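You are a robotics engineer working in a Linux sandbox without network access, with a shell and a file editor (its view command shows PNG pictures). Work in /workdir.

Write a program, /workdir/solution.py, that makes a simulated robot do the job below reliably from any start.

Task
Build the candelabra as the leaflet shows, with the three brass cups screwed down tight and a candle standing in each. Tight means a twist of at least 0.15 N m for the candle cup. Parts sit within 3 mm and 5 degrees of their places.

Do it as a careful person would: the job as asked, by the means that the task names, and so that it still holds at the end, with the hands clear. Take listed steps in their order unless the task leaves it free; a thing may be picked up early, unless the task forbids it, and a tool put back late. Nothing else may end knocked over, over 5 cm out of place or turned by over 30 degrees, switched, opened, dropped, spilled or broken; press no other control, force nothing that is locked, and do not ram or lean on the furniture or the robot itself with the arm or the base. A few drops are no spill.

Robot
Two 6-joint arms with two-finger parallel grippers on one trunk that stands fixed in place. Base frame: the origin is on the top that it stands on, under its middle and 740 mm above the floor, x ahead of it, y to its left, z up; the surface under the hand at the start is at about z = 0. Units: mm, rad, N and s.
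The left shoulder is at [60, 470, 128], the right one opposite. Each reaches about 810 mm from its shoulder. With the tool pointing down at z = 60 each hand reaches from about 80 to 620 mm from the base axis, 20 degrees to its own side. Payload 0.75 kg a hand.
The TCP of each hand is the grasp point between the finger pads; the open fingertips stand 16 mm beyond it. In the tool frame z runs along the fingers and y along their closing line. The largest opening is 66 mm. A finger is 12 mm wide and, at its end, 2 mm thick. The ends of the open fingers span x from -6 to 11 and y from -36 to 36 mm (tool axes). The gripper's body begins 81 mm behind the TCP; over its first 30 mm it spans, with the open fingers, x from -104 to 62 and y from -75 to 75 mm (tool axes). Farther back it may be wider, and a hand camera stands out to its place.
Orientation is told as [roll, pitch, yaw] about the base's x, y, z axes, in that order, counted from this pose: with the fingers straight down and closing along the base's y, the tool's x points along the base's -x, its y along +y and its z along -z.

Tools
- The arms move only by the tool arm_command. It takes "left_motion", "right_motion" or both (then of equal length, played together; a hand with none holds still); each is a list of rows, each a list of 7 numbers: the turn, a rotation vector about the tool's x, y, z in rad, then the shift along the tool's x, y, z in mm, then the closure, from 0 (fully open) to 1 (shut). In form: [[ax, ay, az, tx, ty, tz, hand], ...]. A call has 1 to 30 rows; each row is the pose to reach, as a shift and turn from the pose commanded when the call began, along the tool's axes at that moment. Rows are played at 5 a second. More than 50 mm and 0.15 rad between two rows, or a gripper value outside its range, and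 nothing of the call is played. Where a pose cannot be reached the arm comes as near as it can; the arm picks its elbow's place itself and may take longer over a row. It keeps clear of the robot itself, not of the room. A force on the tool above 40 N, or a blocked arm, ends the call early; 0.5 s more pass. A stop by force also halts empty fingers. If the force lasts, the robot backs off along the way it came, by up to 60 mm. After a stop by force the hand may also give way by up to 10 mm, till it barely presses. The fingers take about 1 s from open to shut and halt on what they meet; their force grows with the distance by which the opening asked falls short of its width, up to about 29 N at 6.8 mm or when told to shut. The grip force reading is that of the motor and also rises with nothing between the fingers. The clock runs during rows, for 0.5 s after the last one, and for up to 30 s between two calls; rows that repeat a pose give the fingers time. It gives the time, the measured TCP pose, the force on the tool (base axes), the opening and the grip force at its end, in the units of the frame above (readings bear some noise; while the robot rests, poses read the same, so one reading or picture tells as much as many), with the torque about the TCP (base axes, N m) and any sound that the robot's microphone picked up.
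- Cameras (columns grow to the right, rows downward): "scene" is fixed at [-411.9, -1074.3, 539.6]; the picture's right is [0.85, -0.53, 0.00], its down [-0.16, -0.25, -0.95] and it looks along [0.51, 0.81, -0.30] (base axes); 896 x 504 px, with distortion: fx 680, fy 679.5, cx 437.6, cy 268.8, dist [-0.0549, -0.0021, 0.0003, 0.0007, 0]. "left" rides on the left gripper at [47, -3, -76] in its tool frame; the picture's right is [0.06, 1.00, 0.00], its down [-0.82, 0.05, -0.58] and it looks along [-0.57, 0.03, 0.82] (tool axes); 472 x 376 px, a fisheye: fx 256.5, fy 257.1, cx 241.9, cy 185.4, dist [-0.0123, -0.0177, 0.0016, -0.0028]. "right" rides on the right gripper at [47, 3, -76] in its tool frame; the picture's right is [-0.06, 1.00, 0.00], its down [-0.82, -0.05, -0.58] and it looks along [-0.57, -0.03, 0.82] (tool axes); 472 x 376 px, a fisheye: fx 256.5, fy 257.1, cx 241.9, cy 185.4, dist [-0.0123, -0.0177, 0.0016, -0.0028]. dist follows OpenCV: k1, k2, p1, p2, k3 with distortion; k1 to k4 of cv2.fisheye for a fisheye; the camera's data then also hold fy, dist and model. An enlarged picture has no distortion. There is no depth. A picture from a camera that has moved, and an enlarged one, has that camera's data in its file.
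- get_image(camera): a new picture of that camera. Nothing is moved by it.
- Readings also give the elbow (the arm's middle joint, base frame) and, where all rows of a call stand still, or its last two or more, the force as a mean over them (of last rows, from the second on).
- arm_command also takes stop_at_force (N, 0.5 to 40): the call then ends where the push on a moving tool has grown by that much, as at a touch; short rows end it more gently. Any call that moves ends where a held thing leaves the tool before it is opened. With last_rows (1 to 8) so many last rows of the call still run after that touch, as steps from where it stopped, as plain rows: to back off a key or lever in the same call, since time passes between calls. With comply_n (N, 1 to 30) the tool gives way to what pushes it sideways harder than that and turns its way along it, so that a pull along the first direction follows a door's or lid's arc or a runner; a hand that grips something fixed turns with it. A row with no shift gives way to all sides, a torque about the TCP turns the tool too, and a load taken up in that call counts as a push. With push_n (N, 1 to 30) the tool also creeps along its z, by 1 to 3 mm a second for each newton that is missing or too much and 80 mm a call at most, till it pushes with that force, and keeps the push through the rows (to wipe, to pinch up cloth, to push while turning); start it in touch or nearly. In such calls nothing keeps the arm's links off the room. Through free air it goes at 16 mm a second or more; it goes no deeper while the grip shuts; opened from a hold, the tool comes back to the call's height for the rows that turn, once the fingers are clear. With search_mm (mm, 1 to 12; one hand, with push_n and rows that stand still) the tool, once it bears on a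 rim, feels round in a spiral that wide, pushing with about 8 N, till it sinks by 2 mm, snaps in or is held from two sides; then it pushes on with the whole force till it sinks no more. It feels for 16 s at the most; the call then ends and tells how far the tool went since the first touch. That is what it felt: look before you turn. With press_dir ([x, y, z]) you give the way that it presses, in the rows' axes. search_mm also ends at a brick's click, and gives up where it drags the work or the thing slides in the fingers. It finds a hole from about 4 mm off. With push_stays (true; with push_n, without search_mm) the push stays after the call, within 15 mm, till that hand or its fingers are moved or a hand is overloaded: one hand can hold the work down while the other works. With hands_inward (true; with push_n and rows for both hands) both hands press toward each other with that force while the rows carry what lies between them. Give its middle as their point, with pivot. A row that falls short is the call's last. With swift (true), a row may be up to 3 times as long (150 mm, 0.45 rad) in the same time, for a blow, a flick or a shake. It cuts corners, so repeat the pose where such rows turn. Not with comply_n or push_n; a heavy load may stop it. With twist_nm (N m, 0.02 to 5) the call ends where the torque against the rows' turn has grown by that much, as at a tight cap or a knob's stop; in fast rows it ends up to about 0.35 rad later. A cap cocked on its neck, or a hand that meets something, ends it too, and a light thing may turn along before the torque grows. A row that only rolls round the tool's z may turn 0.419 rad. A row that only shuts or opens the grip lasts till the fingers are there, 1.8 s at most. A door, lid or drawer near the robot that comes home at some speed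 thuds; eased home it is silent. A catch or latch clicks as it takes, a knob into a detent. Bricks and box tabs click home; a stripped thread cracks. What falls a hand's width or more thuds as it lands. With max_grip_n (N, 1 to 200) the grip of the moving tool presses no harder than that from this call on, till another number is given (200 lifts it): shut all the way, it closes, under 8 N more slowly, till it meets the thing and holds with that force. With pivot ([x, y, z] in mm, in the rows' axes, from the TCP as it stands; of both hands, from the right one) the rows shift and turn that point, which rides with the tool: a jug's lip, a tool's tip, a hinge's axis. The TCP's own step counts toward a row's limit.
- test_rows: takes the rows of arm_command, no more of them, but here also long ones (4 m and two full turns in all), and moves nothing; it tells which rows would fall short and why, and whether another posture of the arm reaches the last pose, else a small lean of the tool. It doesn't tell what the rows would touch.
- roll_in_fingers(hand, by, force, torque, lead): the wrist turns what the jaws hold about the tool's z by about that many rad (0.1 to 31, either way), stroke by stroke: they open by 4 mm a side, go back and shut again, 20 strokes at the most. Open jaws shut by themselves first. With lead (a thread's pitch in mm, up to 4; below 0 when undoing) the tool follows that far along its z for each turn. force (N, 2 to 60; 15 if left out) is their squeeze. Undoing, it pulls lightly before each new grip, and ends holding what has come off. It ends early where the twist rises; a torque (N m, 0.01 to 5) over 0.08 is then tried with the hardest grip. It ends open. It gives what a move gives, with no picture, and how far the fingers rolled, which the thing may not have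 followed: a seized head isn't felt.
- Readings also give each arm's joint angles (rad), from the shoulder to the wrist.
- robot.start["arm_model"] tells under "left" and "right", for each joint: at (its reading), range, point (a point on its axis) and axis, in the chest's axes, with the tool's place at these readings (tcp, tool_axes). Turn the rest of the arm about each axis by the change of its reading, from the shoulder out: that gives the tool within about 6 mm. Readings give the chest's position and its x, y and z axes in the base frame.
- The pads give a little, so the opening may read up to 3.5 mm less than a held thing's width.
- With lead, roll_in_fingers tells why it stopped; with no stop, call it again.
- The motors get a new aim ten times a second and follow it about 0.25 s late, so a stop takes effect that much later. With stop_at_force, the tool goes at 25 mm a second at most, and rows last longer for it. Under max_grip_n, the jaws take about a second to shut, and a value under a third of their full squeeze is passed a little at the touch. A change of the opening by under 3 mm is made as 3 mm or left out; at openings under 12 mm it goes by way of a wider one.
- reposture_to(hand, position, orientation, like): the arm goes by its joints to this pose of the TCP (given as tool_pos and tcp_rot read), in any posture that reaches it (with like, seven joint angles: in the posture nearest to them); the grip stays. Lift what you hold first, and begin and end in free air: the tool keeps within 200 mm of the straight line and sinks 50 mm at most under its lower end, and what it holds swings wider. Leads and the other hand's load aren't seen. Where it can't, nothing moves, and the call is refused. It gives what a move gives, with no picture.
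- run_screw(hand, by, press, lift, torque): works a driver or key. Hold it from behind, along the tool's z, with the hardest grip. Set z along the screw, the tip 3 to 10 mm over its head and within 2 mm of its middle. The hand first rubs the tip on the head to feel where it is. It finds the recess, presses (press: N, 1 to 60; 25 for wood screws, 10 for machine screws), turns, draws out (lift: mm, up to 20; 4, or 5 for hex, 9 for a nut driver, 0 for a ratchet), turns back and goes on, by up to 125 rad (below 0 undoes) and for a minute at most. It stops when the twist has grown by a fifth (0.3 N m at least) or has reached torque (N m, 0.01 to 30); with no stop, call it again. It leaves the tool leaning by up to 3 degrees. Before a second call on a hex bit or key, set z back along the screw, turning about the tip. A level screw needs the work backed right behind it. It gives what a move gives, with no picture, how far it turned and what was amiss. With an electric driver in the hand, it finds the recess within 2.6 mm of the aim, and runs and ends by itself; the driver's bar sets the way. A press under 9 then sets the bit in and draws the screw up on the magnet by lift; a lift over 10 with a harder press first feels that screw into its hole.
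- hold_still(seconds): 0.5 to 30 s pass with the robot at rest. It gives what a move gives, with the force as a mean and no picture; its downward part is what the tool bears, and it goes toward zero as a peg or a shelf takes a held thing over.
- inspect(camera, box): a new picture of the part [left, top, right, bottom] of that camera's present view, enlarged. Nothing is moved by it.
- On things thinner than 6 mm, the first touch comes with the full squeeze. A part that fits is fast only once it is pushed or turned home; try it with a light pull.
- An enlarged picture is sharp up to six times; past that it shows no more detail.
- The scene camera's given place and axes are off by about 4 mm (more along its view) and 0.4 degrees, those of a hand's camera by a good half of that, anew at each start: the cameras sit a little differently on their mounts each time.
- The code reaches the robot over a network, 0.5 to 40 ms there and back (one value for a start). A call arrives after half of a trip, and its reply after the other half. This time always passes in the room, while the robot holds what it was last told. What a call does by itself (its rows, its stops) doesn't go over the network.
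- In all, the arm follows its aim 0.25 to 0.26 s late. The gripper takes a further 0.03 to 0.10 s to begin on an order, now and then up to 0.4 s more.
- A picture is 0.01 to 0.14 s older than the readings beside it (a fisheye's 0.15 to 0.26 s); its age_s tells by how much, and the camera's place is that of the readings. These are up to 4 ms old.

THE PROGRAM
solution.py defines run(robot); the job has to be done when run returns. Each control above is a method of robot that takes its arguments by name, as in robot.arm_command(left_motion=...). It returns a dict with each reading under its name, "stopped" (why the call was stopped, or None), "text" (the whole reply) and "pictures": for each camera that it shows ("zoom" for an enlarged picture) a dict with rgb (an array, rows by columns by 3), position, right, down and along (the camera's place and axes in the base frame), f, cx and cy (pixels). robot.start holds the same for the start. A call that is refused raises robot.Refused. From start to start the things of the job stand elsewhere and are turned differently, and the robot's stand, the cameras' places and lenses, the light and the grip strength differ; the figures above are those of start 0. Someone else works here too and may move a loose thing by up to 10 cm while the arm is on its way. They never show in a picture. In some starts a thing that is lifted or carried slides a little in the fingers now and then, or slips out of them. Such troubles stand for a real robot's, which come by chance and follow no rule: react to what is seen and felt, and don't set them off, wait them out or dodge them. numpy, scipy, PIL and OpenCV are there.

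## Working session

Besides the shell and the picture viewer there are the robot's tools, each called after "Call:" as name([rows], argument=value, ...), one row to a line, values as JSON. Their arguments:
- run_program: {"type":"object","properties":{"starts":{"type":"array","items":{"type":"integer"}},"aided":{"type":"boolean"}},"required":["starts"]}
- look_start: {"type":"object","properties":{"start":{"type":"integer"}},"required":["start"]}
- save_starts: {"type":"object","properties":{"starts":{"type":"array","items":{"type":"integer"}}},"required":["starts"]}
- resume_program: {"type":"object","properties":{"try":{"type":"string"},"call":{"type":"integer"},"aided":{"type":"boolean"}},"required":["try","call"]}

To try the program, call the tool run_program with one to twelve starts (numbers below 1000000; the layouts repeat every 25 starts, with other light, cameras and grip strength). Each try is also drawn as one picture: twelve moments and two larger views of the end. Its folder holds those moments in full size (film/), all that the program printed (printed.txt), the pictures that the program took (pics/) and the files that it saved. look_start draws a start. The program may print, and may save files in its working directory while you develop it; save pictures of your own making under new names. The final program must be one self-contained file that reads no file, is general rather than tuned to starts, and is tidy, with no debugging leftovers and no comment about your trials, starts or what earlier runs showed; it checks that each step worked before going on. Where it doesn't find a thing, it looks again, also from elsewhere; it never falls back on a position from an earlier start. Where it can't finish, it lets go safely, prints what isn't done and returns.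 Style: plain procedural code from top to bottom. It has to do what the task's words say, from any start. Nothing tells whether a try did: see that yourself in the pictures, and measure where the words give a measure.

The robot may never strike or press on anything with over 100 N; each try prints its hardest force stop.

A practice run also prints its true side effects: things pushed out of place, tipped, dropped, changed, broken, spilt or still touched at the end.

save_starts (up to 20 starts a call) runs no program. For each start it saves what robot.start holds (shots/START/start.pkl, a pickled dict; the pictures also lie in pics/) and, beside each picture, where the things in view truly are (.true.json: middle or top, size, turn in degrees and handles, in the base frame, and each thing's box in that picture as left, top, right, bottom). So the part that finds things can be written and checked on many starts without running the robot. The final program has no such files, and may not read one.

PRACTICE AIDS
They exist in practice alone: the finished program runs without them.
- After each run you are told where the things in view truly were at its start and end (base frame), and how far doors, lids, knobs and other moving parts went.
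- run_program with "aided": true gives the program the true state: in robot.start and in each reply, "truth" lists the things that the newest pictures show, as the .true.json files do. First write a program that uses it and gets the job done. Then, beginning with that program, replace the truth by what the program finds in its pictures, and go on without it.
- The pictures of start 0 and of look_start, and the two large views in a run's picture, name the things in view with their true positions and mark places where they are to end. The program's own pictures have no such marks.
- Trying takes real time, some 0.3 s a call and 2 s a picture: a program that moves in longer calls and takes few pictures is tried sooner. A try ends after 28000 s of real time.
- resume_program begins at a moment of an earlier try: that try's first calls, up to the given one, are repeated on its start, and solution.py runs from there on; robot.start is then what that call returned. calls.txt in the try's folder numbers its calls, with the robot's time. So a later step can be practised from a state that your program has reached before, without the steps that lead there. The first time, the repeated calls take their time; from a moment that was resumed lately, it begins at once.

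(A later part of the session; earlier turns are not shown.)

```bash
cd /workdir; cat dev/p1.py dev/p2.py dev/p3.py
```

```text
"""Builds the candelabra: foot, stem, collar, arm, three drip pans, three screwed cups and three candles.

The hands' cameras find each part by fitting its outline. The same pictures show how each arm differs from its
readings and how a part sits in the fingers, so every part is steered onto its seat by sight and checked there.
Lengths are in mm and angles in rad.
"""
import time
from itertools import islice

import cv2
import numpy as np
from scipy.spatial.transform import Rotation
from scipy.stats import theilslopes

UP = np.array([0.0, 0.0, 1.0])

# ---------------------------------------------------------------- the kit's shapes

# Sections of the turned parts in mm. A row: radius, height, the line seen at that corner, the outline of
# the side that follows (0 none, 1 any contrast, 2 china on a warmer ground) and that side's colour
# (0 unseen, 1 brass, 2 china, 3 blue).
SECTIONS = {
    'foot': [(0, 0, 0, 0, 0), (62, 0, 1, 1, 1), (62, 6.3, 1, 1, 1), (59.9, 7.5, 2, 2, 2), (58.1, 12.5, 0, 2, 2),
             (55.7, 18, 0, 2, 2), (48.2, 23.4, 0, 2, 2), (40.1, 28.2, 0, 2, 2), (30, 31.8, 0, 2, 2),
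             (18, 34, 0, 0, 2), (4, 34, 0, 0, 0), (0, 34, 0, 0, 0)],
    'rod': [(0, 34, 0, 0, 0), (4, 34, 1, 1, 0), (4, 153.4, 1, 0, 0), (3.95, 153.5, 0, 1, 0), (3.95, 163.4, 0, 1, 0),
            (3, 166, 1, 0, 0), (0, 166, 0, 0, 0)],
    'stem': [(4.8, 2, 0, 0, 0), (5.7, 0, 0, 0, 0), (17, 0, 1, 1, 2), (17, 4.1, 1, 1, 2), (13, 8, 0, 2, 2),
             (17.4, 13.3, 0, 2, 2), (22.2, 20.5, 0, 2, 2), (24.8, 27.2, 0, 2, 2), (26.1, 36, 0, 2, 2),
             (24.8, 44.7, 0, 2, 2), (21.3, 51.9, 0, 2, 2), (16.3, 57.8, 0, 2, 2), (11.9, 62.2, 0, 1, 2),
             (11.9, 69.9, 0, 1, 2), (13.9, 72, 1, 1, 2), (14, 75, 1, 0, 2), (6, 75, 1, 0, 0), (4.8, 73, 0, 0, 0)],
    'collar': [(4.8, 2, 0, 0, 0), (5.5, 0, 0, 0, 0), (11, 0, 1, 1, 1), (14, 3, 1, 1, 1), (14, 11, 1, 1, 1),
               (11, 14, 1, 0, 1), (5.6, 14, 1, 0, 0), (4.8, 12, 0, 0, 0)],
    'hub': [(4.8, 2, 0, 0, 0), (5.5, 0, 0, 0, 0), (11, 0, 1, 1, 1), (13, 2, 1, 1, 1), (13, 28, 1, 1, 1),
            (11, 30, 1, 0, 1), (5.5, 30, 1, 0, 0), (4.6, 28.8, 1, 0, 0)],
    'stud': [(0, -12, 0, 0, 0), (5, -12, 1, 1, 1), (11, -4, 1, 1, 1), (11, 0, 1, 0, 1), (3.95, 0, 1, 1, 1),
             (3.95, 10.3, 0, 1, 1), (3, 13, 1, 0, 1), (0, 13, 0, 0, 0)],
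    'tube': [(0, -5.5, 0, 0, 0), (4, -5.5, 0, 0, 0), (4, -5, 0, 0, 0), (4, -4.9, 0, 1, 1), (4, 4.9, 0, 0, 0),
             (4, 5.5, 0, 0, 0), (0, 5.5, 0, 0, 0)],
    'pan': [(4.6, 0, 0, 0, 2), (14.4, 0, 1, 1, 0), (14.7, 2.4, 0, 1, 2), (25.7, 6.3, 1, 1, 3), (26, 7.3, 0, 1, 3),
            (26, 13, 1, 0, 3), (24, 13, 1, 0, 3), (22.5, 8.4, 1, 0, 2), (13, 5.6, 0, 0, 2), (4.6, 5.4, 1, 0, 0)],
    'cup': [(3.4, 9, 0, 0, 0), (3.4, 0, 0, 0, 0), (8.5, 0, 1, 1, 1), (8.5, 2.5, 0, 1, 1), (7.6, 5, 0, 1, 1),
            (7.6, 9, 0, 1, 1), (14, 13.4, 1, 1, 1), (14, 32, 0, 1, 1), (15, 33, 1, 1, 1), (15, 36, 1, 0, 1),
            (12.4, 36, 1, 0, 1), (10.7, 34, 1, 0, 1), (10.7, 15.2, 1, 0, 1), (0, 15, 0, 0, 0), (0, 9, 0, 0, 0)],
    'candle': [(0, 0, 0, 0, 0), (9.9, 0, 1, 1, 3), (10.5, 1.8, 0, 1, 3), (10.5, 117.7, 0, 1, 3), (8.1, 132.9, 0, 1, 3),
               (3, 140, 1, 0, 3), (0, 140, 0, 0, 0)],
}
# The middle line of a branch of the brass arm (out from the hub, height), and the seats of its studs.
BRANCH = np.array([(13, 14.5), (24, 16.4), (33.3, 12.4), (41.9, 2), (49.8, -9.3), (58.6, -17.6), (67.7, -20.4),
                   (78.2, -17), (86.3, -9.5), (90, 1)])
STUDS = np.array([(90.0, 0, 14), (-90.0, 0, 14)])


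def turn(vector):
    return Rotation.from_rotvec(vector).as_matrix()


def turn_of(matrix):
    return Rotation.from_matrix(matrix).as_rotvec()


def unit(v):
    return v / np.maximum(np.linalg.norm(v, axis=-1, keepdims=True), 1e-9)


def skew(v):
    return np.array([[0, -v[2], v[1]], [v[2], 0, -v[0]], [-v[1], v[0], 0]])


def make_shape(section):
    """A section with its sides' directions, and its solid both as a mask of 8 cells a mm and as a stack of discs."""
    rows = np.array(section, float)
    low = rows[:, 1].min() - 1
    mask = np.zeros((int((rows[:, 1].max() + 2 - low) * 8), int((rows[:, 0].max() + 2) * 8)), np.uint8)
    cv2.fillPoly(mask, [np.int32(np.round((rows[:, :2] - [0, low]) * 128))], 1, shift=4)
    mask = cv2.erode(mask, np.ones((5, 5), np.uint8), borderType=cv2.BORDER_REPLICATE)
    side = np.roll(rows[:, :2], -1, 0) - rows[:, :2]
    slabs = [(max(r, r + dr), z, z + dz) for (r, z), (dr, dz) in zip(rows[:, :2], side) if dz > 0.9]
    return dict(rows=rows, side=side, normal=unit(side[:, ::-1] * [1, -1]), mask=mask > 0, low=low, slabs=slabs,
                middle=UP * (rows[:, 1].max() + rows[:, 1].min()) / 2,
                radius=np.hypot(rows[:, 0].max(), np.ptp(rows[:, 1]) / 2))


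def make_parts(kind):
    """The turned shapes that a thing consists of, each with its place and axes in the thing."""
    if kind != 'arm':
        return [(make_shape(SECTIONS[name]), np.zeros(3), np.eye(3)) for name in ([kind, 'rod'] if kind == 'foot' else [kind])]
    hub, stud, tube = (make_shape(SECTIONS[name]) for name in ('hub', 'stud', 'tube'))
    parts = [(hub, np.zeros(3), np.eye(3))] + [(stud, seat, np.eye(3)) for seat in STUDS]
    for sign in (1, -1):
        for (x, z), (dx, dz) in zip((BRANCH[1:] + BRANCH[:-1]) / 2, np.diff(BRANCH, axis=0)):
            parts.append((tube, np.array([sign * x, 0, z]), turn([0, np.arctan2(sign * dx, dz), 0])))
    return parts


PARTS = {kind: make_parts(kind) for kind in ('foot', 'stem', 'collar', 'arm', 'pan', 'cup', 'candle')}


def underside(kind, axes):
    """How high over its origin the lowest point of a thing with these axes lies."""
    heights = []
    for shape, offset, turned in PARTS[kind]:
        up = (axes @ turned)[2, 2]
        heights.append((axes @ offset)[2] + (shape['rows'][:, :2] @ [-np.sqrt(max(0, 1 - up ** 2)), up]).min())
    return min(heights)


def hidden(shape, points, eye):
    """Which points the shape hides from the eye (all in the shape's frame)."""
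    ray = unit(eye - points)
    near = ((shape['middle'] - points) * ray).sum(1)
    half = shape['radius'] ** 2 - ((shape['middle'] - points) ** 2).sum(1) + near ** 2
    result = np.zeros(len(points), bool)
    k = np.flatnonzero((half > 0) & (near > -shape['radius']))
    first = np.maximum(near[k] - np.sqrt(half[k]), 0.3)
    last = np.clip(near[k] + np.sqrt(half[k]), first, np.linalg.norm(eye - points[k], axis=1))
    steps = first[:, None] + (last - first)[:, None] * np.linspace(0, 1, int(min(90, 3 * shape['radius'])))
    x, y, z = (points[k, i, None] + ray[k, i, None] * steps for i in range(3))
    mask = shape['mask']
    column = np.minimum((np.hypot(x, y) * 8 + 0.5).astype(int), mask.shape[1] - 1)
    row = np.clip(((z - shape['low']) * 8 + 0.5).astype(int), 0, mask.shape[0] - 1)
    result[k] = mask[row, column].any(1)
    return result


def outline(shape, eye, step):
    """Samples of a shape as the eye sees it. A row: point, tangent, outward normal, kind (1, 2: an edge; below 0: a colour)."""
    rows, side, normal = shape['rows'], shape['side'], shape['normal']
    far, bearing = np.hypot(eye[0], eye[1]), np.arctan2(eye[1], eye[0])
    found = []

    def add(i, part, angle, along_side, kind, outward):
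        part, angle = np.broadcast_arrays(part, angle)
        c, s, one = np.cos(angle), np.sin(angle), np.ones(len(angle))
        r, z = (rows[i, :2] + side[i] * part[:, None]).T
        tangent = [side[i, 0] * c, side[i, 0] * s, side[i, 1] * one] if along_side else [-s, c, 0 * one]
        found.append(np.c_[r * c, r * s, z, *tangent, outward[0] * c, outward[0] * s, outward[1] * one, kind * one])

    def facing(i, angle):
        return normal[i, 0] * (far * np.cos(angle - bearing) - rows[i, 0]) + normal[i, 1] * (eye[2] - rows[i, 1]) > 0

    for i, (r, z, line, edge, colour) in enumerate(rows):
        length = np.hypot(*side[i])
        if r > 0:
            count = int(max(12, 2 * np.pi * r / step))
            angle = bearing + (np.arange(count) + 0.5) * 2 * np.pi / count
            before, after = facing(i - 1, angle), facing(i, angle)
            kind = line or edge or rows[i - 1, 3]
            convex = normal[i - 1] @ side[i] < 0
            if kind:
                add(i, 0.0, angle[((before != after) & convex) | (before & after & (line > 0))], False, kind, normal[i - 1] + normal[i])
        if edge and abs(normal[i, 0]) > 1e-3 and length > 0.4 * step:
            cosine = (r - normal[i, 1] * (eye[2] - z) / normal[i, 0]) / max(far, 1e-6)
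            count = max(1, round(length / step))
            for sign in (1, -1) if abs(cosine) < 1 else ():
                add(i, (np.arange(count) + 0.5) / count, bearing + sign * np.arccos(cosine), True, edge, normal[i])
        count = int(length * np.pi * (2 * r + side[i, 0]) / (3 * step) ** 2) if colour else 0
        if count:
            part, angle = (np.arange(count) + 0.5) / count, np.arange(count) * 2.4
            front = facing(i, angle)
            add(i, part[front], angle[front], False, -colour, normal[i])
    return np.vstack(found)


# ---------------------------------------------------------------- the arms' geometry

SHOULDERS = {'left': np.array([60.0, 470, 128]), 'right': np.array([60.0, -470, 128])}
MIRRORS = {'left': np.array([-1, 1, 1, -1, 1, -1]), 'right': np.ones(6)}
ELBOW, FOREARM, WRIST = np.array([59.55, 0, 300]), 300.0, 199.72
LOWEST = np.array([-2.95, -1.75, 0.1, -2.95, -1.75, -2.95])
HIGHEST = np.array([2.95, 1.18, 2.9, 2.95, 2.14, 2.95])
DOWN = np.diag([-1.0, 1, -1])


def about_y(angle):
    c, s = np.cos(angle), np.sin(angle)
    return np.array([[c, 0, s], [0, 1, 0], [-s, 0, c]])


def about_z(angle):
    c, s = np.cos(angle), np.sin(angle)
    return np.array([[c, -s, 0], [s, c, 0], [0, 0, 1]])


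def chain(side, q):
    """The tool's place and axes at joint angles q, and a point on each joint's axis and that axis."""
    upper = about_z(q[0]) @ about_y(q[1])
    fore = upper @ about_y(q[2])
    palm = fore @ about_z(q[3]) @ about_y(q[4])
    shoulder = SHOULDERS[side]
    elbow = shoulder + upper @ ELBOW
    wrist = elbow + fore[:, 2] * FOREARM
    return (wrist + palm[:, 2] * WRIST, palm @ about_z(q[5]), np.array([shoulder, shoulder, elbow, wrist, wrist, wrist]),
            np.array([UP, upper[:, 1], fore[:, 1], fore[:, 2], palm[:, 1], palm[:, 2]]))


def solve(side, place, axes, near):
    """The joint angles for a tool pose, with the wrist bent as at near; None where it is out of reach."""
    wrist = place - WRIST * axes[:, 2] - SHOULDERS[side]
    upper, crank = np.linalg.norm(ELBOW), np.arctan2(ELBOW[0], ELBOW[2])
    cosine = (wrist @ wrist - upper ** 2 - FOREARM ** 2) / (2 * upper * FOREARM)
    if abs(cosine) > 1:
        return None
    bend = np.arccos(cosine)
    waist = np.arctan2(wrist[1], wrist[0])
    lift = np.arctan2(np.hypot(*wrist[:2]), wrist[2]) - np.arctan2(FOREARM * np.sin(bend), upper + FOREARM * cosine) - crank
    m = (about_z(waist) @ about_y(lift + bend + crank)).T @ axes
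    both = [np.array([waist, lift, bend + crank, np.arctan2(s * m[1, 2], s * m[0, 2]), s * np.arccos(np.clip(m[2, 2], -1, 1)),
                      np.arctan2(s * m[2, 1], -s * m[2, 0])]) for s in (1, -1)]
    return min(both, key=lambda q: np.abs(q - near)[3:5].sum())


# ---------------------------------------------------------------- what the robot believes

# One Kalman filter holds every uncertain quantity: for each hand its joints' offsets (fixed ones and
# ones that wander with the posture) and the shift of its base, and the pose of each camera and thing
# in the frame of whatever carries it (a hand, another thing or the table).
state = {}
hands = {}
things = []
WANDER = 0.0015


def enlist(entry, sigmas):
    size = len(state['cov'])
    state['cov'] = np.pad(state['cov'], (0, len(sigmas)))
    entry['at'] = slice(size, size + len(sigmas))
    state['cov'][entry['at'], entry['at']] = np.diag(np.square(sigmas))
    state['entries'].append(entry)
    return entry


def true_joints(hand, q):
    return q + hand['error'][:6] + hand['error'][6:12]


def lever(place, axes):
    """Maps a small shift and turn of a frame at place, given along axes, to a twist about the base's origin."""
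    return np.block([[axes, skew(place) @ axes], [np.zeros((3, 3)), axes]])


def pose_of(frame):
    """A frame's place and axes in the base frame."""
    if frame is None:
        return np.zeros(3), np.eye(3)
    if 'joints' in frame:
        place, axes = chain(frame['side'], true_joints(frame, frame['joints']))[:2]
        return place + frame['error'][12:], axes
    place, axes = pose_of(frame['on'])
    return place + axes @ frame['place'], axes @ frame['axes']


def slopes_of(frame):
    """How a frame's pose depends on the filter's quantities."""
    if frame is None:
        return np.zeros((6, len(state['cov'])))
    if 'joints' in frame:
        points, axes = chain(frame['side'], true_joints(frame, frame['joints']))[2:]
        twists = np.r_[np.cross(points + frame['error'][12:], axes).T, axes.T]
        slopes = slopes_of(None)
        slopes[:, frame['at']] = np.c_[twists, twists, np.eye(6, 3)]
        return slopes
    slopes = slopes_of(frame['on'])
    slopes[:, frame['at']] += lever(pose_of(frame)[0], pose_of(frame['on'])[1])
    return slopes


def relative(frame, other, point=np.zeros(3)):
    """A point of frame and frame's axes as seen from other, with their slopes."""
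    (place, axes), (origin, view) = pose_of(frame), pose_of(other)
    place = place + axes @ point
    slopes = np.linalg.solve(lever(place, view), slopes_of(frame) - slopes_of(other))
    return view.T @ (place - origin), view.T @ axes, slopes


def amend(change):
    for entry in state['entries']:
        step = change[entry['at']]
        if 'joints' in entry:
            entry['error'] = entry['error'] + step
        else:
            entry['place'], entry['axes'] = entry['place'] + step[:3], turn(step[3:]) @ entry['axes']


def learn(frame, other, point, place, axes, weights, extra=0.0):
    """Takes in that frame's point and axes were found at place and axes as seen from other; weights whiten that."""
    total, carry = np.zeros(len(state['cov'])), np.eye(len(state['cov']))
    for _ in range(3):
        now, now_axes, slopes = relative(frame, other, point)
        slopes = weights @ slopes @ carry
        miss = weights @ np.r_[place - now, turn_of(axes @ now_axes.T)] + extra + slopes @ total
        spread = state['cov'] @ slopes.T
        gain = np.linalg.solve(slopes @ spread + np.eye(len(weights)), spread.T).T
        amend(gain @ miss - total)
        total = gain @ miss
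        for at in (entry['at'].start for entry in state['entries'] if entry.get('on', entry) is None):
            carry[at:at + 3, at + 3:at + 6] = -skew(total[at:at + 3])
    cov = carry @ (state['cov'] - gain @ spread.T) @ carry.T
    state['cov'] = (cov + cov.T) / 2


def loosen(thing, sigmas, axes=np.eye(3), about=None):
    """Allows for an unseen shift and turn of a thing, along axes and about a point in the frame of what carries it."""
< truncated lines 304-435 >
...   time.sleep(max(0.0, state.pop('unsettled', 0.0)))
    picture = state['robot'].inspect(camera=hand['side'], box=[*map(float, low), *map(float, high)])['pictures']['zoom']
    axes = camera_axes(picture) @ hand['mount'][1].T
    q = solve(hand['side'], picture['position'] - axes @ hand['mount'][0], axes, hand['joints'])
    if q is not None and np.abs(q - hand['joints']).max() < 0.05:
        note_joints(hand, q)
    return prepare(hand, picture)


def field(picture, blur):
    """Edge directions and colours of a picture, blurred, with a rim of zeros."""
    fields = picture['fields']
    if not fields:
        gx, gy = (cv2.Sobel(picture['plain'], -1, dx, 1 - dx) / 8 for dx in (1, 0))
        twice = (gx * gx - gy * gy).sum(2) + 2j * (gx * gy).sum(2)
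        strength = np.sqrt(np.abs(twice)) + 1e-6
        twice /= strength ** 2
        clear = np.clip((strength - 1.5) / 6, 0, 1)
        china = gx[..., 1] + 1j * gy[..., 1]
        china *= np.clip((np.abs(china) - 5) / 10, 0, 1) / (np.abs(china) + 1e-6)
        waves = [clear * twice, clear * twice ** 2, china]
        layers = np.dstack([part(wave) for wave in waves for part in (np.real, np.imag)] + [picture['colours']])
        fields[0] = np.pad(layers * picture['clear'][..., None], ((1, 1), (1, 1), (0, 0))).astype(np.float32)
    if blur not in fields:
        fields[blur] = cv2.GaussianBlur(fields[0], (0, 0), blur)
        fields[blur][..., :6] *= max(1.0, blur / 1.5) ** 0.7
        fields[blur][[0, -1]] = fields[blur][:, [0, -1]] = 0
    return fields[blur]


def sample(picture, thing, place, axes, others=()):
    """The visible samples of a thing at a pose in the camera's frame: points, normals in the picture and kinds."""
    own = [(shape, place + axes @ offset, axes @ turned) for shape, offset, turned in PARTS[thing['kind']]]
    half = np.array(picture['clear'].shape[::-1]) / 2
    rows = []
    for shape, origin, turned in own:
        found = outline(shape, -turned.T @ origin, max(0.5, 5 * np.linalg.norm(origin + turned @ shape['middle']) / picture['f']))
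        found[:, :9] = (found[:, :9].reshape(-1, 3) @ turned.T).reshape(-1, 9)
        found[:, :3] += origin
        rows.append(found)
    rows = np.vstack(rows)
    rows = rows[((rows[:, :3] - place) @ axes[:, 2] > thing['sunk']) & (rows[:, 2] > 15)
                & (np.abs(pixels(picture, rows[:, :3]) - half) < 1.4 * half).all(1)]
    for shape, origin, turned in own:
        rows = rows[~hidden(shape, (rows[:, :3] - origin) @ turned, -turned.T @ origin)]
    for shape, origin, turned in others:
        behind = np.where((rows[:, 9:] == 2) & (shape['rows'][:, 4] == 2).any(), 3, 1)
        rows = rows[~hidden(shape, (rows[:, :3] * behind - origin) @ turned, -turned.T @ origin)]
    at = pixels(picture, rows[:, :3])
    normal = unit(pixels(picture, rows[:, :3] + 0.01 * unit(rows[:, 3:6])) - at)[:, ::-1] * [-1, 1]
    outward = pixels(picture, rows[:, :3] + 0.01 * rows[:, 6:9]) - at
    return rows[:, :3], normal * np.where((outward * normal).sum(1) < 0, -1, 1)[:, None], rows[:, 9].astype(int)


def in_view(picture, at, margin=4):
    inside = ((at >= margin) & (at < np.array(picture['clear'].shape[::-1]) - margin - 1)).all(-1)
    index = np.where(inside[..., None], at + 0.5, 0).astype(int)
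    return inside & picture['clear'][index[..., 1], index[..., 0]], index


def search(picture, samples, cov, finest, count, budget, apart=0):
    """The best shifts of some samples within three sigmas of cov (so far apart across the view), and their scores."""
    points, normal, kind = samples
    edges, colours = np.flatnonzero(kind > 0), np.flatnonzero(kind < 0)
    chosen = np.r_[edges[::len(edges) // 130 + 1], colours[::len(colours) // 30 + 1]]
    points, kind, wave = points[chosen], kind[chosen], normal[chosen] @ [1, 1j]
    waves = [0.7 * wave ** 2 * (kind == 1), 0.3 * wave ** 4 * (kind == 1), -wave * (kind == 2)]
    weights = np.c_[np.array([part(w) for w in waves for part in (np.real, np.imag)]).T / max(1, (kind > 0).sum()),
                    0.4 * (kind[:, None] == [-1, -2, -3]) / max(1, (kind < 0).sum())].astype(np.float32)
    middle = points.mean(0)
    scale = picture['f'] / middle[2]
    ray = unit(middle)
    extent = np.linalg.norm(np.cross(points - middle, ray), axis=1).mean()
    stretch = np.eye(3) + np.outer(ray, ray) * (np.linalg.norm(middle) / max(extent, 3.0) - 1)
    squeeze = np.linalg.inv(stretch)
    spreads, directions = np.linalg.eigh(squeeze @ cov @ squeeze.T)
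    ranges, basis = 3 * np.sqrt(np.maximum(spreads, 1e-6)), stretch @ directions
    step = max(finest, 1.5 / scale)
    while np.prod(2 * np.round(ranges / step) + 1) > budget:
        step *= 1.15

    def scores(shifts):
        layers = field(picture, 2 ** max(0, round(2 * np.log2(0.6 * step * scale)) / 2))
        index = np.clip(pixels(picture, points + (shifts @ basis.T)[..., None, :]) + 1.5, 0, np.array(layers.shape[1::-1]) - 1).astype(int)
        return np.einsum('...pk,pk->...', layers[index[..., 1], index[..., 0]], weights)

    grid = np.stack(np.meshgrid(*[np.arange(-n, n + 1) for n in np.round(ranges / step)]), -1).reshape(-1, 3) * step
    value, best = scores(grid), []
    while len(best) < 3 * count and value.max() > -9:
        best.append(grid[value.argmax()])
        away = grid - best[-1]
        value[(np.abs(away).max(1) < 1.5 * step) | (np.linalg.norm(np.cross(away @ basis.T, ray), axis=1) < apart)] = -9
    best, around = np.array(best), np.stack(np.meshgrid(*[[-1, 0, 1]] * 3), -1).reshape(-1, 3)
    while step > 1.4 * max(finest, 1.2 / scale):
        step /= 1.6
        tries = np.clip(best[:, None] + around * step, -1.3 * ranges, 1.3 * ranges)
        best = tries[np.arange(len(best)), scores(tries).argmax(1)]
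    value, found = scores(best), []
    for k in np.argsort(-value):
        if all(np.abs(best[k] - best[j]).max() > step for j in found):
            found.append(k)
    return best[found[:count]] @ basis.T, value[found[:count]]


def find_edges(picture, at, normal, kind, reach):
    """For each sample, how far along its normal the likeliest edge lies and how clear that edge is."""
    offsets = np.arange(-np.ceil(reach) - 2, np.ceil(reach) + 3)
    tangent = normal[:, ::-1] * [-1, 1]
    strips = [cv2.remap(picture['plain'], ((at + side * tangent)[:, None] + normal[:, None] * offsets[:, None]).astype(np.float32),
                        None, cv2.INTER_LINEAR, borderMode=cv2.BORDER_REPLICATE) for side in (-1.5, 0, 1.5)]
    mean = sum(strips) / 3
    across, along = (mean[:, :-2] - mean[:, 2:]) / 2, (strips[2] - strips[0])[:, 2:-2] / 3
    china = (kind == 2)[:, None]
    slope = np.where(china, np.maximum(across[..., 1] - 2, 0), np.linalg.norm(across, axis=2))
    askew = np.where(china, np.abs(along[..., 1]) / 2, np.linalg.norm(along, axis=2))
    middle = slope[:, 1:-1]
    peak = (middle >= slope[:, :-2]) & (middle > slope[:, 2:])
    offset = offsets[2:-2] + peak * 0.5 * (slope[:, :-2] - slope[:, 2:]) / np.minimum(slope[:, :-2] - 2 * middle + slope[:, 2:], -1e-6)
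    clear = peak * np.clip((middle - 1) / 4, 0, 1) * np.clip(1.3 - 2 * askew / np.maximum(middle, 1e-3), 0, 1)
    best = (clear * (1 + 0.15 * np.log1p(middle)) * np.exp(-0.5 * (offset / (0.6 * reach)) ** 2)).argmax(1)
    each = np.arange(len(at))
    return offset[each, best], clear[each, best]


def fit(picture, samples, centre, move, prior, reaches):
    """Refines the shift and turn (about centre) that lays samples on the picture's edges."""
    points, normal, kind = samples
    tolerance = max(1.0, 0.22 * picture['f'] / max(centre[2], 40))
    for reach in reaches:
        moved = (points - centre) @ turn(move[3:]).T + centre + move[:3]
        at = pixels(picture, moved)
        seen, index = in_view(picture, at)
        use = seen & (kind > 0)
        if use.sum() < 25:
            return None
        q, n = moved[use], normal[use]
        offset, clear = find_edges(picture, at[use], n, kind[use], reach * tolerance)
        slopes = picture['f'] / q[:, 2:] * np.c_[n, -(n * q[:, :2]).sum(1) / q[:, 2]]
        slopes = np.c_[slopes, np.cross(q - centre - move[:3], slopes)]
        step, sigma = np.zeros(6), 0.25 * reach * tolerance
        for _ in range(4):
            weight = clear / (1 + ((offset - slopes @ step) / sigma) ** 2) ** 2 / sigma ** 2 * min(0.15, 25 / use.sum())
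            information, pull = slopes.T @ (slopes * weight[:, None]), slopes.T @ (weight * offset)
            step = np.linalg.solve(information + prior, pull - prior @ move)
        move = np.r_[move[:3] + step[:3], turn_of(turn(step[3:]) @ turn(move[3:]))]
    hits = np.exp(-((offset - slopes @ step) / (1.1 * tolerance)) ** 4) * np.clip(clear * 4, 0, 1)
    tinted = seen & (kind < 0)
    colour = (picture['colours'][index[tinted, 1], index[tinted, 0], -kind[tinted] - 1].sum() + 2) / (tinted.sum() + 3)
    quality = hits.sum() / (use.sum() + 8) * min(1.0, 0.25 + colour * 1.4)
    return dict(move=move, information=information, pull=pull - information @ step, quality=quality,
                hits=hits, at=at[use],  #DEV
                share=use.sum() / (kind > 0).sum(), surprise=move @ prior @ move)


def solids(frame, which):
    """The turned shapes of some things, as seen from a frame."""
    origin, view = pose_of(frame)
    found = []
    for thing in which:
        place, axes = pose_of(thing)
        found += [(shape, view.T @ (place + axes @ offset - origin), view.T @ axes @ turned)
                  for shape, offset, turned in PARTS[thing['kind']]]
    return found


def middle_of(thing):
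    return PARTS[thing['kind']][0][0]['middle']


def first_guesses(picture, samples, centre, cov, extent):
    """Likely shifts and turns of some samples about centre, and how rough they are in mm."""
    spreads, turns = np.linalg.eigh(cov[3:, 3:])
    along = cov[:, 3:] @ turns[:, -1] / spreads[-1]
    count = min(6, int(np.sqrt(spreads[-1]) * extent))
    step = 2.5 * np.sqrt(spreads[-1]) / (count + 0.5)
    rest = cov - np.outer(along, along) * (spreads[-1] - (step / 2) ** 2) * (count > 0)
    wobble = 0.4 * extent * np.sqrt(np.linalg.eigvalsh(rest[3:, 3:])[-2:].mean())
    guesses = []
    for k in range(-count, count + 1):
        move = along * k * step
        turned = (samples[0] - centre) @ turn(move[3:]).T + centre + move[:3]
        shifts, scores = search(picture, (turned, *samples[1:]), rest[:3, :3] + 0.5 * np.eye(3), wobble,
                                2 if count else 4, 2500 if count else 5000)
        guesses += [(score - 0.02 * (k / (count + 0.5)) ** 2, move + rest[:, :3] @ np.linalg.solve(rest[:3, :3], shift))
                    for shift, score in zip(shifts, scores)]
    return [move for _, move in sorted(guesses, key=lambda guess: -guess[0])[:4 + count // 2]], wobble


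def match(hand, picture, thing, point):
    """The best fit of a thing in a picture of one of its points, near where it is believed to be."""
    centre, axes, slopes = relative(thing, hand['camera'], point)
    if thing['kind'] != 'arm':
        slopes[3:] -= np.outer(axes[:, 2], axes[:, 2] @ slopes[3:])
    cov = slopes @ state['cov'] @ slopes.T + np.diag([0.3] * 3 + [0.003] * 3) ** 2
    others, riders = solids(hand['camera'], strangers(thing)), solids(thing, [other for other in things if part_of(other['on'], thing)])

    def resample(move):
        turned = turn(move[3:]) @ axes
        place = centre + move[:3] - turned @ point
        moved = [(shape, place + turned @ origin, turned @ own) for shape, origin, own in riders]
        points, normal, kind = sample(picture, thing, place, turned, others + moved)
        return (points - centre - move[:3]) @ turn(move[3:]) + centre, normal, kind

    samples = resample(np.zeros(6)) if np.trace(cov[:3, :3]) < 15 ** 2 else sample(picture, thing, centre - axes @ point, axes)
    if (samples[2] > 0).sum() < 25:
        return None
    extent = np.sqrt(((samples[0] - centre) ** 2).sum(1).mean())
    moves, wobble = first_guesses(picture, samples, centre, cov, extent)
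    prior, wide = np.linalg.inv(cov * 2), np.clip(3 * wobble * picture['f'] / max(centre[2], 40), 4, 14)

    def best_of(fits):
        return max(filter(None, fits), key=lambda f: f['quality'] * min(1, 0.6 + f['share']) - 0.003 * f['surprise'], default=None)

    best = best_of([fit(picture, resample(move) if np.linalg.norm(move * [1, 1, 1, 80, 80, 80]) > 5 else samples, centre, move, prior,
                        (wide, 0.7 * wide, 4, 3, 2)) for move in moves])
    if best is None:
        return None
    samples = resample(best['move'])
    depth = np.r_[unit(centre), 0, 0, 0] * 1.5 * centre[2] * np.linalg.norm(centre) / picture['f'] / extent
    best = best_of([fit(picture, samples, centre, best['move'] + k * depth, prior, (3, 2.5, 2, 2)) for k in (0, -1, 1, -2, 2)])
    if best is not None:
        best.update(point=point, place=centre + best['move'][:3], axes=turn(best['move'][3:]) @ axes)
    return best


def accept(hand, thing, found):
    """Takes a fit into the filter, with an allowance for the errors that all its edges share."""
    values, vectors = np.linalg.eigh(found['information'])
    values = np.maximum(values, 1e-9)
    weights = np.sqrt(values)[:, None] * vectors.T
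    ray, far = unit(found['place']), np.linalg.norm(found['place'])
    bias, radius = 0.05 + 0.0004 * far, PARTS[thing['kind']][0][0]['rows'][:, 0].max()
    shared = np.diag([bias] * 3 + [0.002] * 3) ** 2
    shared[:3, :3] += np.outer(ray, ray) * (far * max(0.004, bias / radius)) ** 2
    whiten = np.linalg.inv(np.linalg.cholesky(np.eye(6) + weights @ shared @ weights.T))
    learn(thing, hand['camera'], found['point'], found['place'], found['axes'], whiten @ weights,
          whiten @ (vectors.T @ found['pull'] / np.sqrt(values)))


def picture_of(hand, thing, point, reach):
    centre, _, slopes = relative(thing, hand['camera'], point)
    margin = 5 + 3 * np.sqrt(np.linalg.eigvalsh((slopes @ state['cov'] @ slopes.T)[:3, :3]))[1]
    corners = np.r_[np.eye(3), -np.eye(3)]
    points = [origin + turned[:, 2] * z + corners * (r + margin) for shape, origin, turned in solids(hand['camera'], [thing])
              for r, *ends in shape['slabs'] for z in ends]
    return take_picture(hand, centre + corners * (reach + margin) if reach else np.vstack(points)) if centre[2] > 20 else None


def see(hand, thing, point=None, reach=0, learning=True):
    """Looks at a thing, or at what lies within reach of one of its points; gives how well it fits there, or 0."""
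    point = middle_of(thing) if point is None else point
    picture = picture_of(hand, thing, point, reach)
    found = picture and match(hand, picture, thing, point)
    good = bool(found) and found['quality'] > 0.47 and found['surprise'] < 25
    trace('see', hand, thing, picture, found, good)  #DEV
    if good and learning:
        accept(hand, thing, found)
    return found['quality'] if good else 0
```

```bash
cd /workdir; cat dev/p4.py dev/p7.py dev/p8.py
```

```text
# ---------------------------------------------------------------- room to move

def disc(origin, axis, radius, low, high):
    return [*origin, *axis, radius, low, high, 0, 0, 0, 0, 0]


def block(origin, axes, length, width, low, high):
    """A box, in the same form as a disc."""
    return [*origin, *axes[:, 2], 0, low, high, *axes[:, 0], length / 2, width / 2]


def rod_between(start, end, radius):
    return disc(start, unit(end - start), radius, -radius / 2, np.linalg.norm(end - start) + radius / 2)


def discs_of(frame, which):
    return [disc(origin, axes[:, 2], *slab) for shape, origin, axes in solids(frame, which) for slab in shape['slabs']]


def hand_balls(gap):
    """Balls (x, y, z, radius) that fill the gripper, in the tool's frame."""
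    balls = [(54, 0, -86, 14), (0, 0, -125, 36), (0, 0, -165, 36), (0, 0, -200, 36)]
    balls += [(x, y, z, 24) for x, z in ((-55, -128), (-90, -120)) for y in (-14, 14)]
    balls += [(x, y, -92, 15) for x in (-16, 14) for y in range(-62, 63, 31)]
    for sign in (1, -1):
        for z in (15, 11, 6, 0, -7, -15, -25, -37, -52):
            radius, wide = 1 + (15 - z) * 0.19, 6 + (15 - z) * 0.33
            balls += [(x * (wide - radius), sign * (gap / 2 + radius), z, radius) for x in (-1, 0, 1)]
    return np.array(balls, float)


# The robot's own guard keeps the gripper's rails and camera this far from the arm's base.
GUARDED = np.array([(x, y, -92, 49) for x in (-16, 14) for y in (-62, 62)] + [(54, 0, -86, 22)], float)


def carried(hand):
    return [thing for thing in things if thing['on'] is hand]


def balls_of(shapes):
    """Balls that cover some turned shapes."""
    balls = []
    for shape, origin, axes in shapes:
        for radius, low, high in shape['slabs']:
            size = min(radius, 5.0)
            for z in np.arange(low + min(size, (high - low) / 2), high, 12):
                for angle in np.arange(0, 6.2, np.pi / 4 if radius > 5 else 7):
                    balls.append((*origin + axes @ [(radius - size) * np.cos(angle), (radius - size) * np.sin(angle), z], size))
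    return np.array(balls).reshape(-1, 4)


def laden_balls(hand):
    return np.r_[hand_balls(hand['gap']), balls_of(solids(hand, carried(hand)))]


def base_discs(hand):
    return [disc(SHOULDERS[hand['side']], UP, 80, -128, -35), disc(SHOULDERS[hand['side']], UP, 55, -40, 40)]


def fixtures():
    """The trunk, and what was noted relative to some marks."""
    return [disc(np.zeros(3), UP, 55, 0, 500)] + [[*pose_of(mark)[0] + row[:3], *row[3:]] for mark, row in state['fixtures']]


def surroundings(hand, skip=()):
    """Everything that a hand must keep off, as discs; the table comes first."""
    discs = [disc(np.zeros(3), UP, 2000, -50, 0), *fixtures()]
    discs += discs_of(None, [thing for thing in things if thing['on'] is not hand and not any(thing is s for s in skip)])
    for other in hands.values():
        place, axes, points, _ = chain(other['side'], other['joints'])
        discs += base_discs(other)
        if other is not hand:
            discs += [rod_between(points[0], points[2], 55), rod_between(points[2], points[3], 40),
                      disc(place, axes[:, 2], 62, -78, 16), disc(place, axes[:, 2], 80, -235, -78),
                      disc(place - 75 * axes[:, 0], axes[:, 2], 45, -152, -98)]
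    return np.array(discs)


def outside(a, b):
    """The distance from a corner, given the distances from its two sides; below 0 within it."""
    return np.sqrt(np.maximum(a, 0) ** 2 + np.maximum(b, 0) ** 2) + np.minimum(np.maximum(a, b), 0)


def gaps(balls, discs):
    """The room between each ball and the nearest disc."""
    centres, origins = balls[:, :3], discs[:, :3]
    height, along = (centres @ way.T - (origins * way).sum(1) for way in (discs[:, 3:6], discs[:, 9:12]))
    square = (centres ** 2).sum(1)[:, None] - 2 * centres @ origins.T + (origins ** 2).sum(1)
    across = np.sqrt(np.maximum(square - height ** 2 - along ** 2, 0))
    aside = outside(np.abs(along) - discs[:, 12], across - discs[:, 13]) - discs[:, 6]
    return outside(aside, np.maximum(discs[:, 7] - height, height - discs[:, 8])).min(1) - balls[:, 3]


def clearance(hand, q, balls, discs):
    """The room left round a hand (with these balls) and its forearm, at joint readings q."""
    place, axes, points, _ = chain(hand['side'], true_joints(hand, q))
    placed = np.c_[balls[:, :3] @ axes.T + place + hand['error'][12:], balls[:, 3]]
    forearm = np.c_[np.linspace(points[2], points[3], 7), np.full(7, 34)]
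    read_place, read_axes = chain(hand['side'], q)[:2]
    guarded = np.c_[GUARDED[:, :3] @ read_axes.T + read_place, GUARDED[:, 3]]
    return min(gaps(np.r_[placed, forearm], discs).min(), gaps(placed, np.array([rod_between(points[0], points[2], 45)])).min(),
               gaps(guarded, np.array(base_discs(hand))).min())


def joints_for(hand, place, axes, near=None):
    """The joint readings at which the tool truly has this pose, or None."""
    error = true_joints(hand, 0)
    q = solve(hand['side'], place - hand['error'][12:], axes, np.array([0, 0, 0, 0, 1.5, 0]) if near is None else near + error)
    return None if q is None or (q - error < LOWEST).any() or (q - error > HIGHEST).any() else q - error


def strain(q):
    """How awkward a posture is: stretched out, folded up, or with a straight or wound-up wrist."""
    if q is None:
        return np.inf
    return ((max(0, 1.0 - q[2]) * 3) ** 2 + (max(0, q[2] - 2.4) * 4) ** 2 + (max(0, 0.7 - q[4]) * 3) ** 2
            + (max(0, q[4] - 1.9) * 4) ** 2 + (q[3] / 1.2) ** 2 + (max(0, abs(q[5]) - 2) * 1.5) ** 2)


# ---------------------------------------------------------------- moving

DEAD_BAND = np.array([1.2, 1.5, 2, 1.5, 1.5, 4]) * 1e-3
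STICKING = np.array([0, 0, 2, 6, 6, 6]) * 1e-3


class Stuck(Exception):
    """A step can't be finished as planned."""


def take_reply(reply):
    for side, hand in hands.items():
        q = read_joints(reply, side)
        finer = solve(side, *read_pose(reply, side), q)
        note_joints(hand, q if finer is None or np.abs(finer - q).max() > 0.004 else finer)
        hand.update(reply=reply, gap=reply[side + '_finger_gap'])
    state['unsettled'] = 0.45


def reset_aim(hand):
    hand['aim'] = read_pose(hand['reply'], hand['side'])


def send(hand, poses, **options):
    """Plays commanded poses, and tells whether all were played."""
    for first in range(0, len(poses), 20):
        place, axes = hand['aim']
        part = poses[first:first + 20]
        rows = [[*map(float, turn_of(axes.T @ a)), *map(float, axes.T @ (p - place)), float(hand['closure'])] for p, a in part]
        reply = state['robot'].arm_command(**{hand['side'] + '_motion': rows}, **options)
        take_reply(reply)
        hand['aim'] = part[-1]
        trace('sent', hand, reply)  #DEV
        played = not reply['stopped'] and reply['text'].startswith('t:')
        if not played:
            reset_aim(hand)
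        for thing in carried(hand):
            if hand['gap'] < 0.5 * GRIPS[thing['kind']][0] or 'left the tool' in str(reply['stopped']):
                lose(thing)
                raise Stuck('the %s slipped out of the fingers' % thing['kind'])
        if not played:
            return False
    return True


def lag(side, q):
    """By how much each joint's command has to lead it for the arm's weight, and by how much more or less for friction."""
    _, axes, points, joint_axes = chain(side, q)
    levers = (np.cross(points[3] + axes @ [-20, 0, 100] - points, -UP) * joint_axes).sum(1)
    return -levers * [0, 4.4e-5, 3.6e-5, 7e-5, 3e-5, 0], np.array([2.2, 0.03 * max(levers[1], 200), 5, 2.5, 2.5, 2.5]) * 1e-3


def follow(hand, path, pace, touching=False, **options):
    """Moves through joint readings at pace mm a row, leading each joint by its lag."""
    side, before = hand['side'], hand['joints']
    start = solve(side, *hand['aim'], before)
    commands, last, way = [before if start is None else start], before, np.zeros(6)
    for q in path:
        moves = np.abs(q - last) > DEAD_BAND
        way, last = np.where(moves, np.sign(q - last), way), np.where(moves, q, last)
        sag, friction = lag(side, last)
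        commands.append(last + sag + friction * way)
    fine = np.vstack([np.linspace(a, b, 1 + int(np.abs(b - a).max() / 0.03), endpoint=False)
                      for a, b in zip(commands, commands[1:])] + commands[-1:])
    poses = [chain(side, q)[:2] for q in fine]
    way_along = np.cumsum([0] + [max(np.linalg.norm(b[0] - a[0]), 330 * np.linalg.norm(turn_of(a[1].T @ b[1])), 1e-6)
                                 for a, b in zip(poses, poses[1:])])
    stops = [0.0]
    while stops[-1] < way_along[-1]:
        stops.append(stops[-1] + min(pace, 6 + stops[-1], max(min(pace, 4), 0.55 * (way_along[-1] - stops[-1]))))
    done = send(hand, [chain(side, [np.interp(s, way_along, column) for column in fine.T])[:2] for s in stops[1:]], **options)
    if done and not touching:
        lead = commands[-1] - hand['joints']
        slid = np.abs(hand['joints'] - before) > 0.004
        stuck = friction + STICKING
        expected = np.where(slid & (way != 0), 0.4 * lead + 0.6 * (sag + friction * way), np.clip(lead, sag - stuck, sag + stuck))
        hand['aim'] = chain(side, hand['joints'] + expected)[:2]
    trace('follow', hand, path[-1], commands[-1], way, touching)  #DEV
    return done


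def slopes_at(hand, point):
    """How a point that rides on the tool moves with each joint."""
    points, axes = chain(hand['side'], true_joints(hand, hand['joints']))[2:]
    return np.cross(axes, point - hand['error'][12:] - points).T


def nudge(hand, point, shift, counted, joints, **options):
    """Shifts such a point along the counted axes with only some joints; their friction holds the others."""
    q = hand['joints'].copy()
    q[joints] += np.linalg.lstsq(slopes_at(hand, point)[np.ix_(counted, joints)], shift[counted], rcond=None)[0]
    return follow(hand, [q], 4, **options)


def straight(hand, start, end, near):
    """Joint readings along a straight line between two tool poses, or None."""
    swing = turn_of(end[1] @ start[1].T)
    count = 1 + int(max(np.linalg.norm(end[0] - start[0]) / 8, np.linalg.norm(swing) / 0.05))
    path = [near]
    for part in np.arange(1, count + 1) / count:
        path.append(joints_for(hand, start[0] + (end[0] - start[0]) * part, turn(swing * part) @ start[1], path[-1]))
        if path[-1] is None or np.abs(path[-1] - path[-2]).max() > 0.5:
            return None
    return path[1:]


def glide(hand, place, axes, pace=15, **options):
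    path = straight(hand, pose_of(hand), (place, axes), hand['joints'])
    if path is None:
        raise Stuck('a pose is out of reach')
    return follow(hand, path, pace, **options)


def shift_by(hand, shift, pace=20):
    """Shifts the tool in a straight line, as far as the arm reaches."""
    place, axes = pose_of(hand)
    for part in (1, 0.75, 0.5, 0.25):
        path = straight(hand, (place, axes), (place + shift * part, axes), hand['joints'])
        if path is not None and path[-1][2] > min(0.4, hand['joints'][2]):
            return follow(hand, path, pace)
    return False


def way_to(hand, goal):
    """A way to joint readings that keeps clear of everything, or None."""
    balls, discs, start = laden_balls(hand), surroundings(hand), hand['joints']
    ends = [(chain(hand['side'], q)[0], clearance(hand, q, balls, discs)) for q in (start, goal)]

    def length(a, b):
        return np.linalg.norm((b - a) * [500, 450, 350, 200, 200, 100])

    def free(a, b, margin):
        for part in sorted(np.linspace(0, 1, 3 + int(length(a, b) / 18))[1:], key=lambda p: abs(p - 0.5)):
            q = a + (b - a) * part
            place = chain(hand['side'], q)[0]
            needed = min(margin, *[room - 2 + margin / 230 * np.linalg.norm(place - end) for end, room in ends])
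            if clearance(hand, q, balls, discs) < needed:
                return False
        return True

    def exits(q):
        """Postures straight above, and straight behind, a posture."""
        place, axes = chain(hand['side'], true_joints(hand, q))[:2]
        shifts = [UP * height for height in (40, 90, 150, 220)] + [-axes[:, 2] * back for back in (40, 90)]
        return [q] + [found for shift in shifts if (found := joints_for(hand, place + hand['error'][12:] + shift, axes, q)) is not None]

    random, firsts, lasts = np.random.default_rng(0), exits(start), exits(goal)
    ways = [[]] + [[a, b] for a in firsts for b in lasts]
    for _ in range(200):
        middle = start + (goal - start) * random.random() + random.normal(size=6) * [0.2, 0.35, 0.3, 0.2, 0.3, 0.2] - [0, 0.2, 0, 0, 0, 0]
        ways.append([random.choice(firsts), np.clip(middle, LOWEST, HIGHEST), random.choice(lasts)])
    ways.sort(key=lambda way: sum(map(length, [start] + way, way + [goal])))
    for margin in (28, 14, 8):
        for way in ways:
            if all(free(a, b, margin) for a, b in zip([start] + way, way + [goal])):
                trace('note', 'way', margin, len(way), [round(room) for _, room in ends])  #DEV
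                return way + [goal]
    return None


def travel(hand, goals):
    """Goes to the first of some joint readings to which there is a free way, and tells whether there was one."""
    way = next((way for goal in goals if goal is not None and (way := way_to(hand, goal))), None)
    if way and not follow(hand, way, 30 if carried(hand) else 40) and hand['reply']['stopped']:
        raise Stuck('the way was blocked')
    return way is not None


def go_to(hand, goal):
    if not travel(hand, [goal]):
        raise Stuck('there is no free way')


def set_fingers(hand, gap, **options):
    hand['closure'] = float(np.clip(1 - gap / 66, 0, 1))
    send(hand, [hand['aim']] * 3, **options)


def leaning(heading, tilt, roll=0.0):
    """Tool axes that point down, leaned by tilt toward a heading."""
    return about_z(heading) @ about_y(-tilt) @ DOWN @ about_z(roll)


def go_and_view(hand, point, distance, floor=0, wish=(0.0, 0.0, 0.0)):
    """Brings the hand's camera to where it sees a point, with the tool above a floor and near a wished heading, tilt and roll."""
    balls, discs = laden_balls(hand), surroundings(hand)
    sight = hand['camera']['axes'] @ [0, -0.34, 0.94]
    outward = np.arctan2(*(point - SHOULDERS[hand['side']])[1::-1])
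    options = []
    for aside in np.arange(-1.8, 1.9, 0.3):
        for tilt in np.arange(-0.45, 1.25, 0.15):
            for far in (1, 1.25, 1.5):
                axes = leaning(outward + aside, tilt, wish[2])
                place = point - axes @ (sight * distance * far + hand['camera']['place'])
                q = joints_for(hand, place, axes)
                if q is not None and place[2] > floor:
                    options.append((strain(q) + 1.5 * (aside - wish[0]) ** 2 + 3 * (tilt - wish[1]) ** 2 + 4 * (far - 1), q))
    best = (q for _, q in sorted(options, key=lambda option: option[0])[:150] if clearance(hand, q, balls, discs) > 30)
    return travel(hand, islice(best, 4))


def park(hand):
    side = np.sign(SHOULDERS[hand['side']][1])
    go_to(hand, joints_for(hand, np.array([270, 400 * side, 330]), leaning(-0.3 * side, 0.2)))


def other_hand(hand):
    return hands['right' if hand['side'] == 'left' else 'left']


# ---------------------------------------------------------------- the job

# Where both hands reach the candelabra, and how its arm is turned so that both ends lie about as far from either shoulder.
SITE, ARM_YAW = np.array([262.0, 45, 0]), 0.44


def find_kit(foot, stem, collar, arm, pans, cups, candles):
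    """Finds the parts, and learns from them how each arm differs from its readings."""
    left, right = hands['left'], hands['right']
    for_left, for_right = pans + cups, [stem, arm, collar] + candles
    for hand in (left, right):
        shift_by(hand, UP * (320 - pose_of(hand)[0][2]))
    park(right)
    survey(left, [foot], [(260, 120), (330, 60), (180, 120), (260, 220), (260, 0), (380, 160)])
    calibrate(left, pose_of(foot)[0] + UP * 60, 260, [(0, 0, 1.4), (0.6, 0.5, 0), (-0.6, 0.5, 0)])
    survey(left, for_left, [(265, 375), (300, 430), (200, 330), (200, 460), (300, 300), (265, 375)])
    note_leaflet(left, cups)
    calibrate(left, np.mean([pose_of(thing)[0] for thing in for_left], 0), 200, [(0, 0, 1.4), (0, 0, -1.4)])
    stations = [(305, -295), (370, -310), (200, -350), (300, -180), (220, -220), (400, -400), (305, -295)]
    survey(right, [stem], stations)
    calibrate(right, pose_of(stem)[0] + UP * 35, 230, [(0, 0, 1.4), (0.6, 0.5, 0), (-0.6, 0.5, 0)])
    survey(right, for_right, stations)
    calibrate(right, np.mean([pose_of(thing)[0] for thing in for_right], 0), 200, [(0, 0, 1.4), (0, 0, -1.4)])
    note_boards(arm, cups, candles)


def place_foot(foot):
    """The left hand carries the foot by its rod to the site, until the right hand finds it there."""
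    left, right = hands['left'], hands['right']
    targets = [(SITE, axes) for axes in SPINS]
    for attempt in range(6):
        try:
            change_to(left)
            if attempt and not carried(left):
                set_fingers(left, open_gap(foot))
                back_off(left)
                find_again(left, foot)
            if np.linalg.norm(pose_of(foot)[0] - SITE) > 15 and not carried(left):
                fetch(left, foot, targets, 25)
            if carried(left):
                put_down(left, foot, targets)
                find(left, foot)
            change_to(right)
            find_candelabra(right)
            calibrate(right, point_of(foot, UP * 60), 200, [(0.6, 0.6, 0.7), (-0.6, 0.6, -0.7)])
            find(right, foot)
            if np.linalg.norm(pose_of(foot)[0] - SITE) < 28:
                foot['fitted'] = True
                return
        except (Stuck, state['robot'].Refused) as trouble:
            print('Setback:', trouble)
            trace('note', 'TROUBLE', trouble)  #DEV
    raise Stuck('the foot could not be brought to where both hands reach it')


def next_of(group):
    """The waiting part of a group that lies nearest to the middle of the table."""
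    return min((thing for thing in group if not thing['fitted']), key=lambda thing: abs(thing['place'][1]))


def clear_hands():
    """Sets down whatever is still held, and takes the hands away."""
    for hand in sorted(hands.values(), key=lambda hand: hand is not state['working']):
        for _ in range(3):
            try:
                stand_by(hand)
                break
            except (Stuck, state['robot'].Refused) as trouble:
                print('Setback:', trouble)


def run(robot):
    begin(robot)
    left, right = hands['left'], hands['right']
    foot, stem, collar, arm = (new_thing(kind) for kind in ('foot', 'stem', 'collar', 'arm'))
    pans, cups, candles = ([new_thing(kind) for _ in range(3)] for kind in ('pan', 'cup', 'candle'))
    threads = [(foot, UP * 153), (arm, STUDS[0]), (arm, STUDS[1])]
    state['foot'] = foot
    try:
        find_kit(foot, stem, collar, arm, pans, cups, candles)
        place_foot(foot)
        fit_part(right, stem, foot, UP * 34, 132)
        fit_part(right, collar, foot, UP * 109, 57)
        fit_part(right, arm, foot, UP * 123, 43, [about_z(ARM_YAW), about_z(ARM_YAW + np.pi)])
        for host, seat in threads:
            fit_part(left, next_of(pans), host, seat, 13)
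        for host, seat in threads:
            fit_part(left, next_of(cups), host, seat + UP * 5.4, 7.6)
        for cup in sorted(cups, key=lambda cup: -np.linalg.norm(pose_of(cup)[0] - SHOULDERS['right'])):
            fit_part(right, next_of(candles), cup, UP * 15, 21)
        for candle in candles:
            fit_part(right, candle, candle['on'], UP * 15, 21)
    except (Stuck, robot.Refused) as trouble:
        print('Stopped:', trouble)
    clear_hands()
    missing = [thing['kind'] for thing in [foot, stem, collar, arm] + pans + cups + candles if not thing['fitted']]
    print('Not done, as these parts are not fitted: ' + ', '.join(missing) if missing else 'The candelabra is built.')
```

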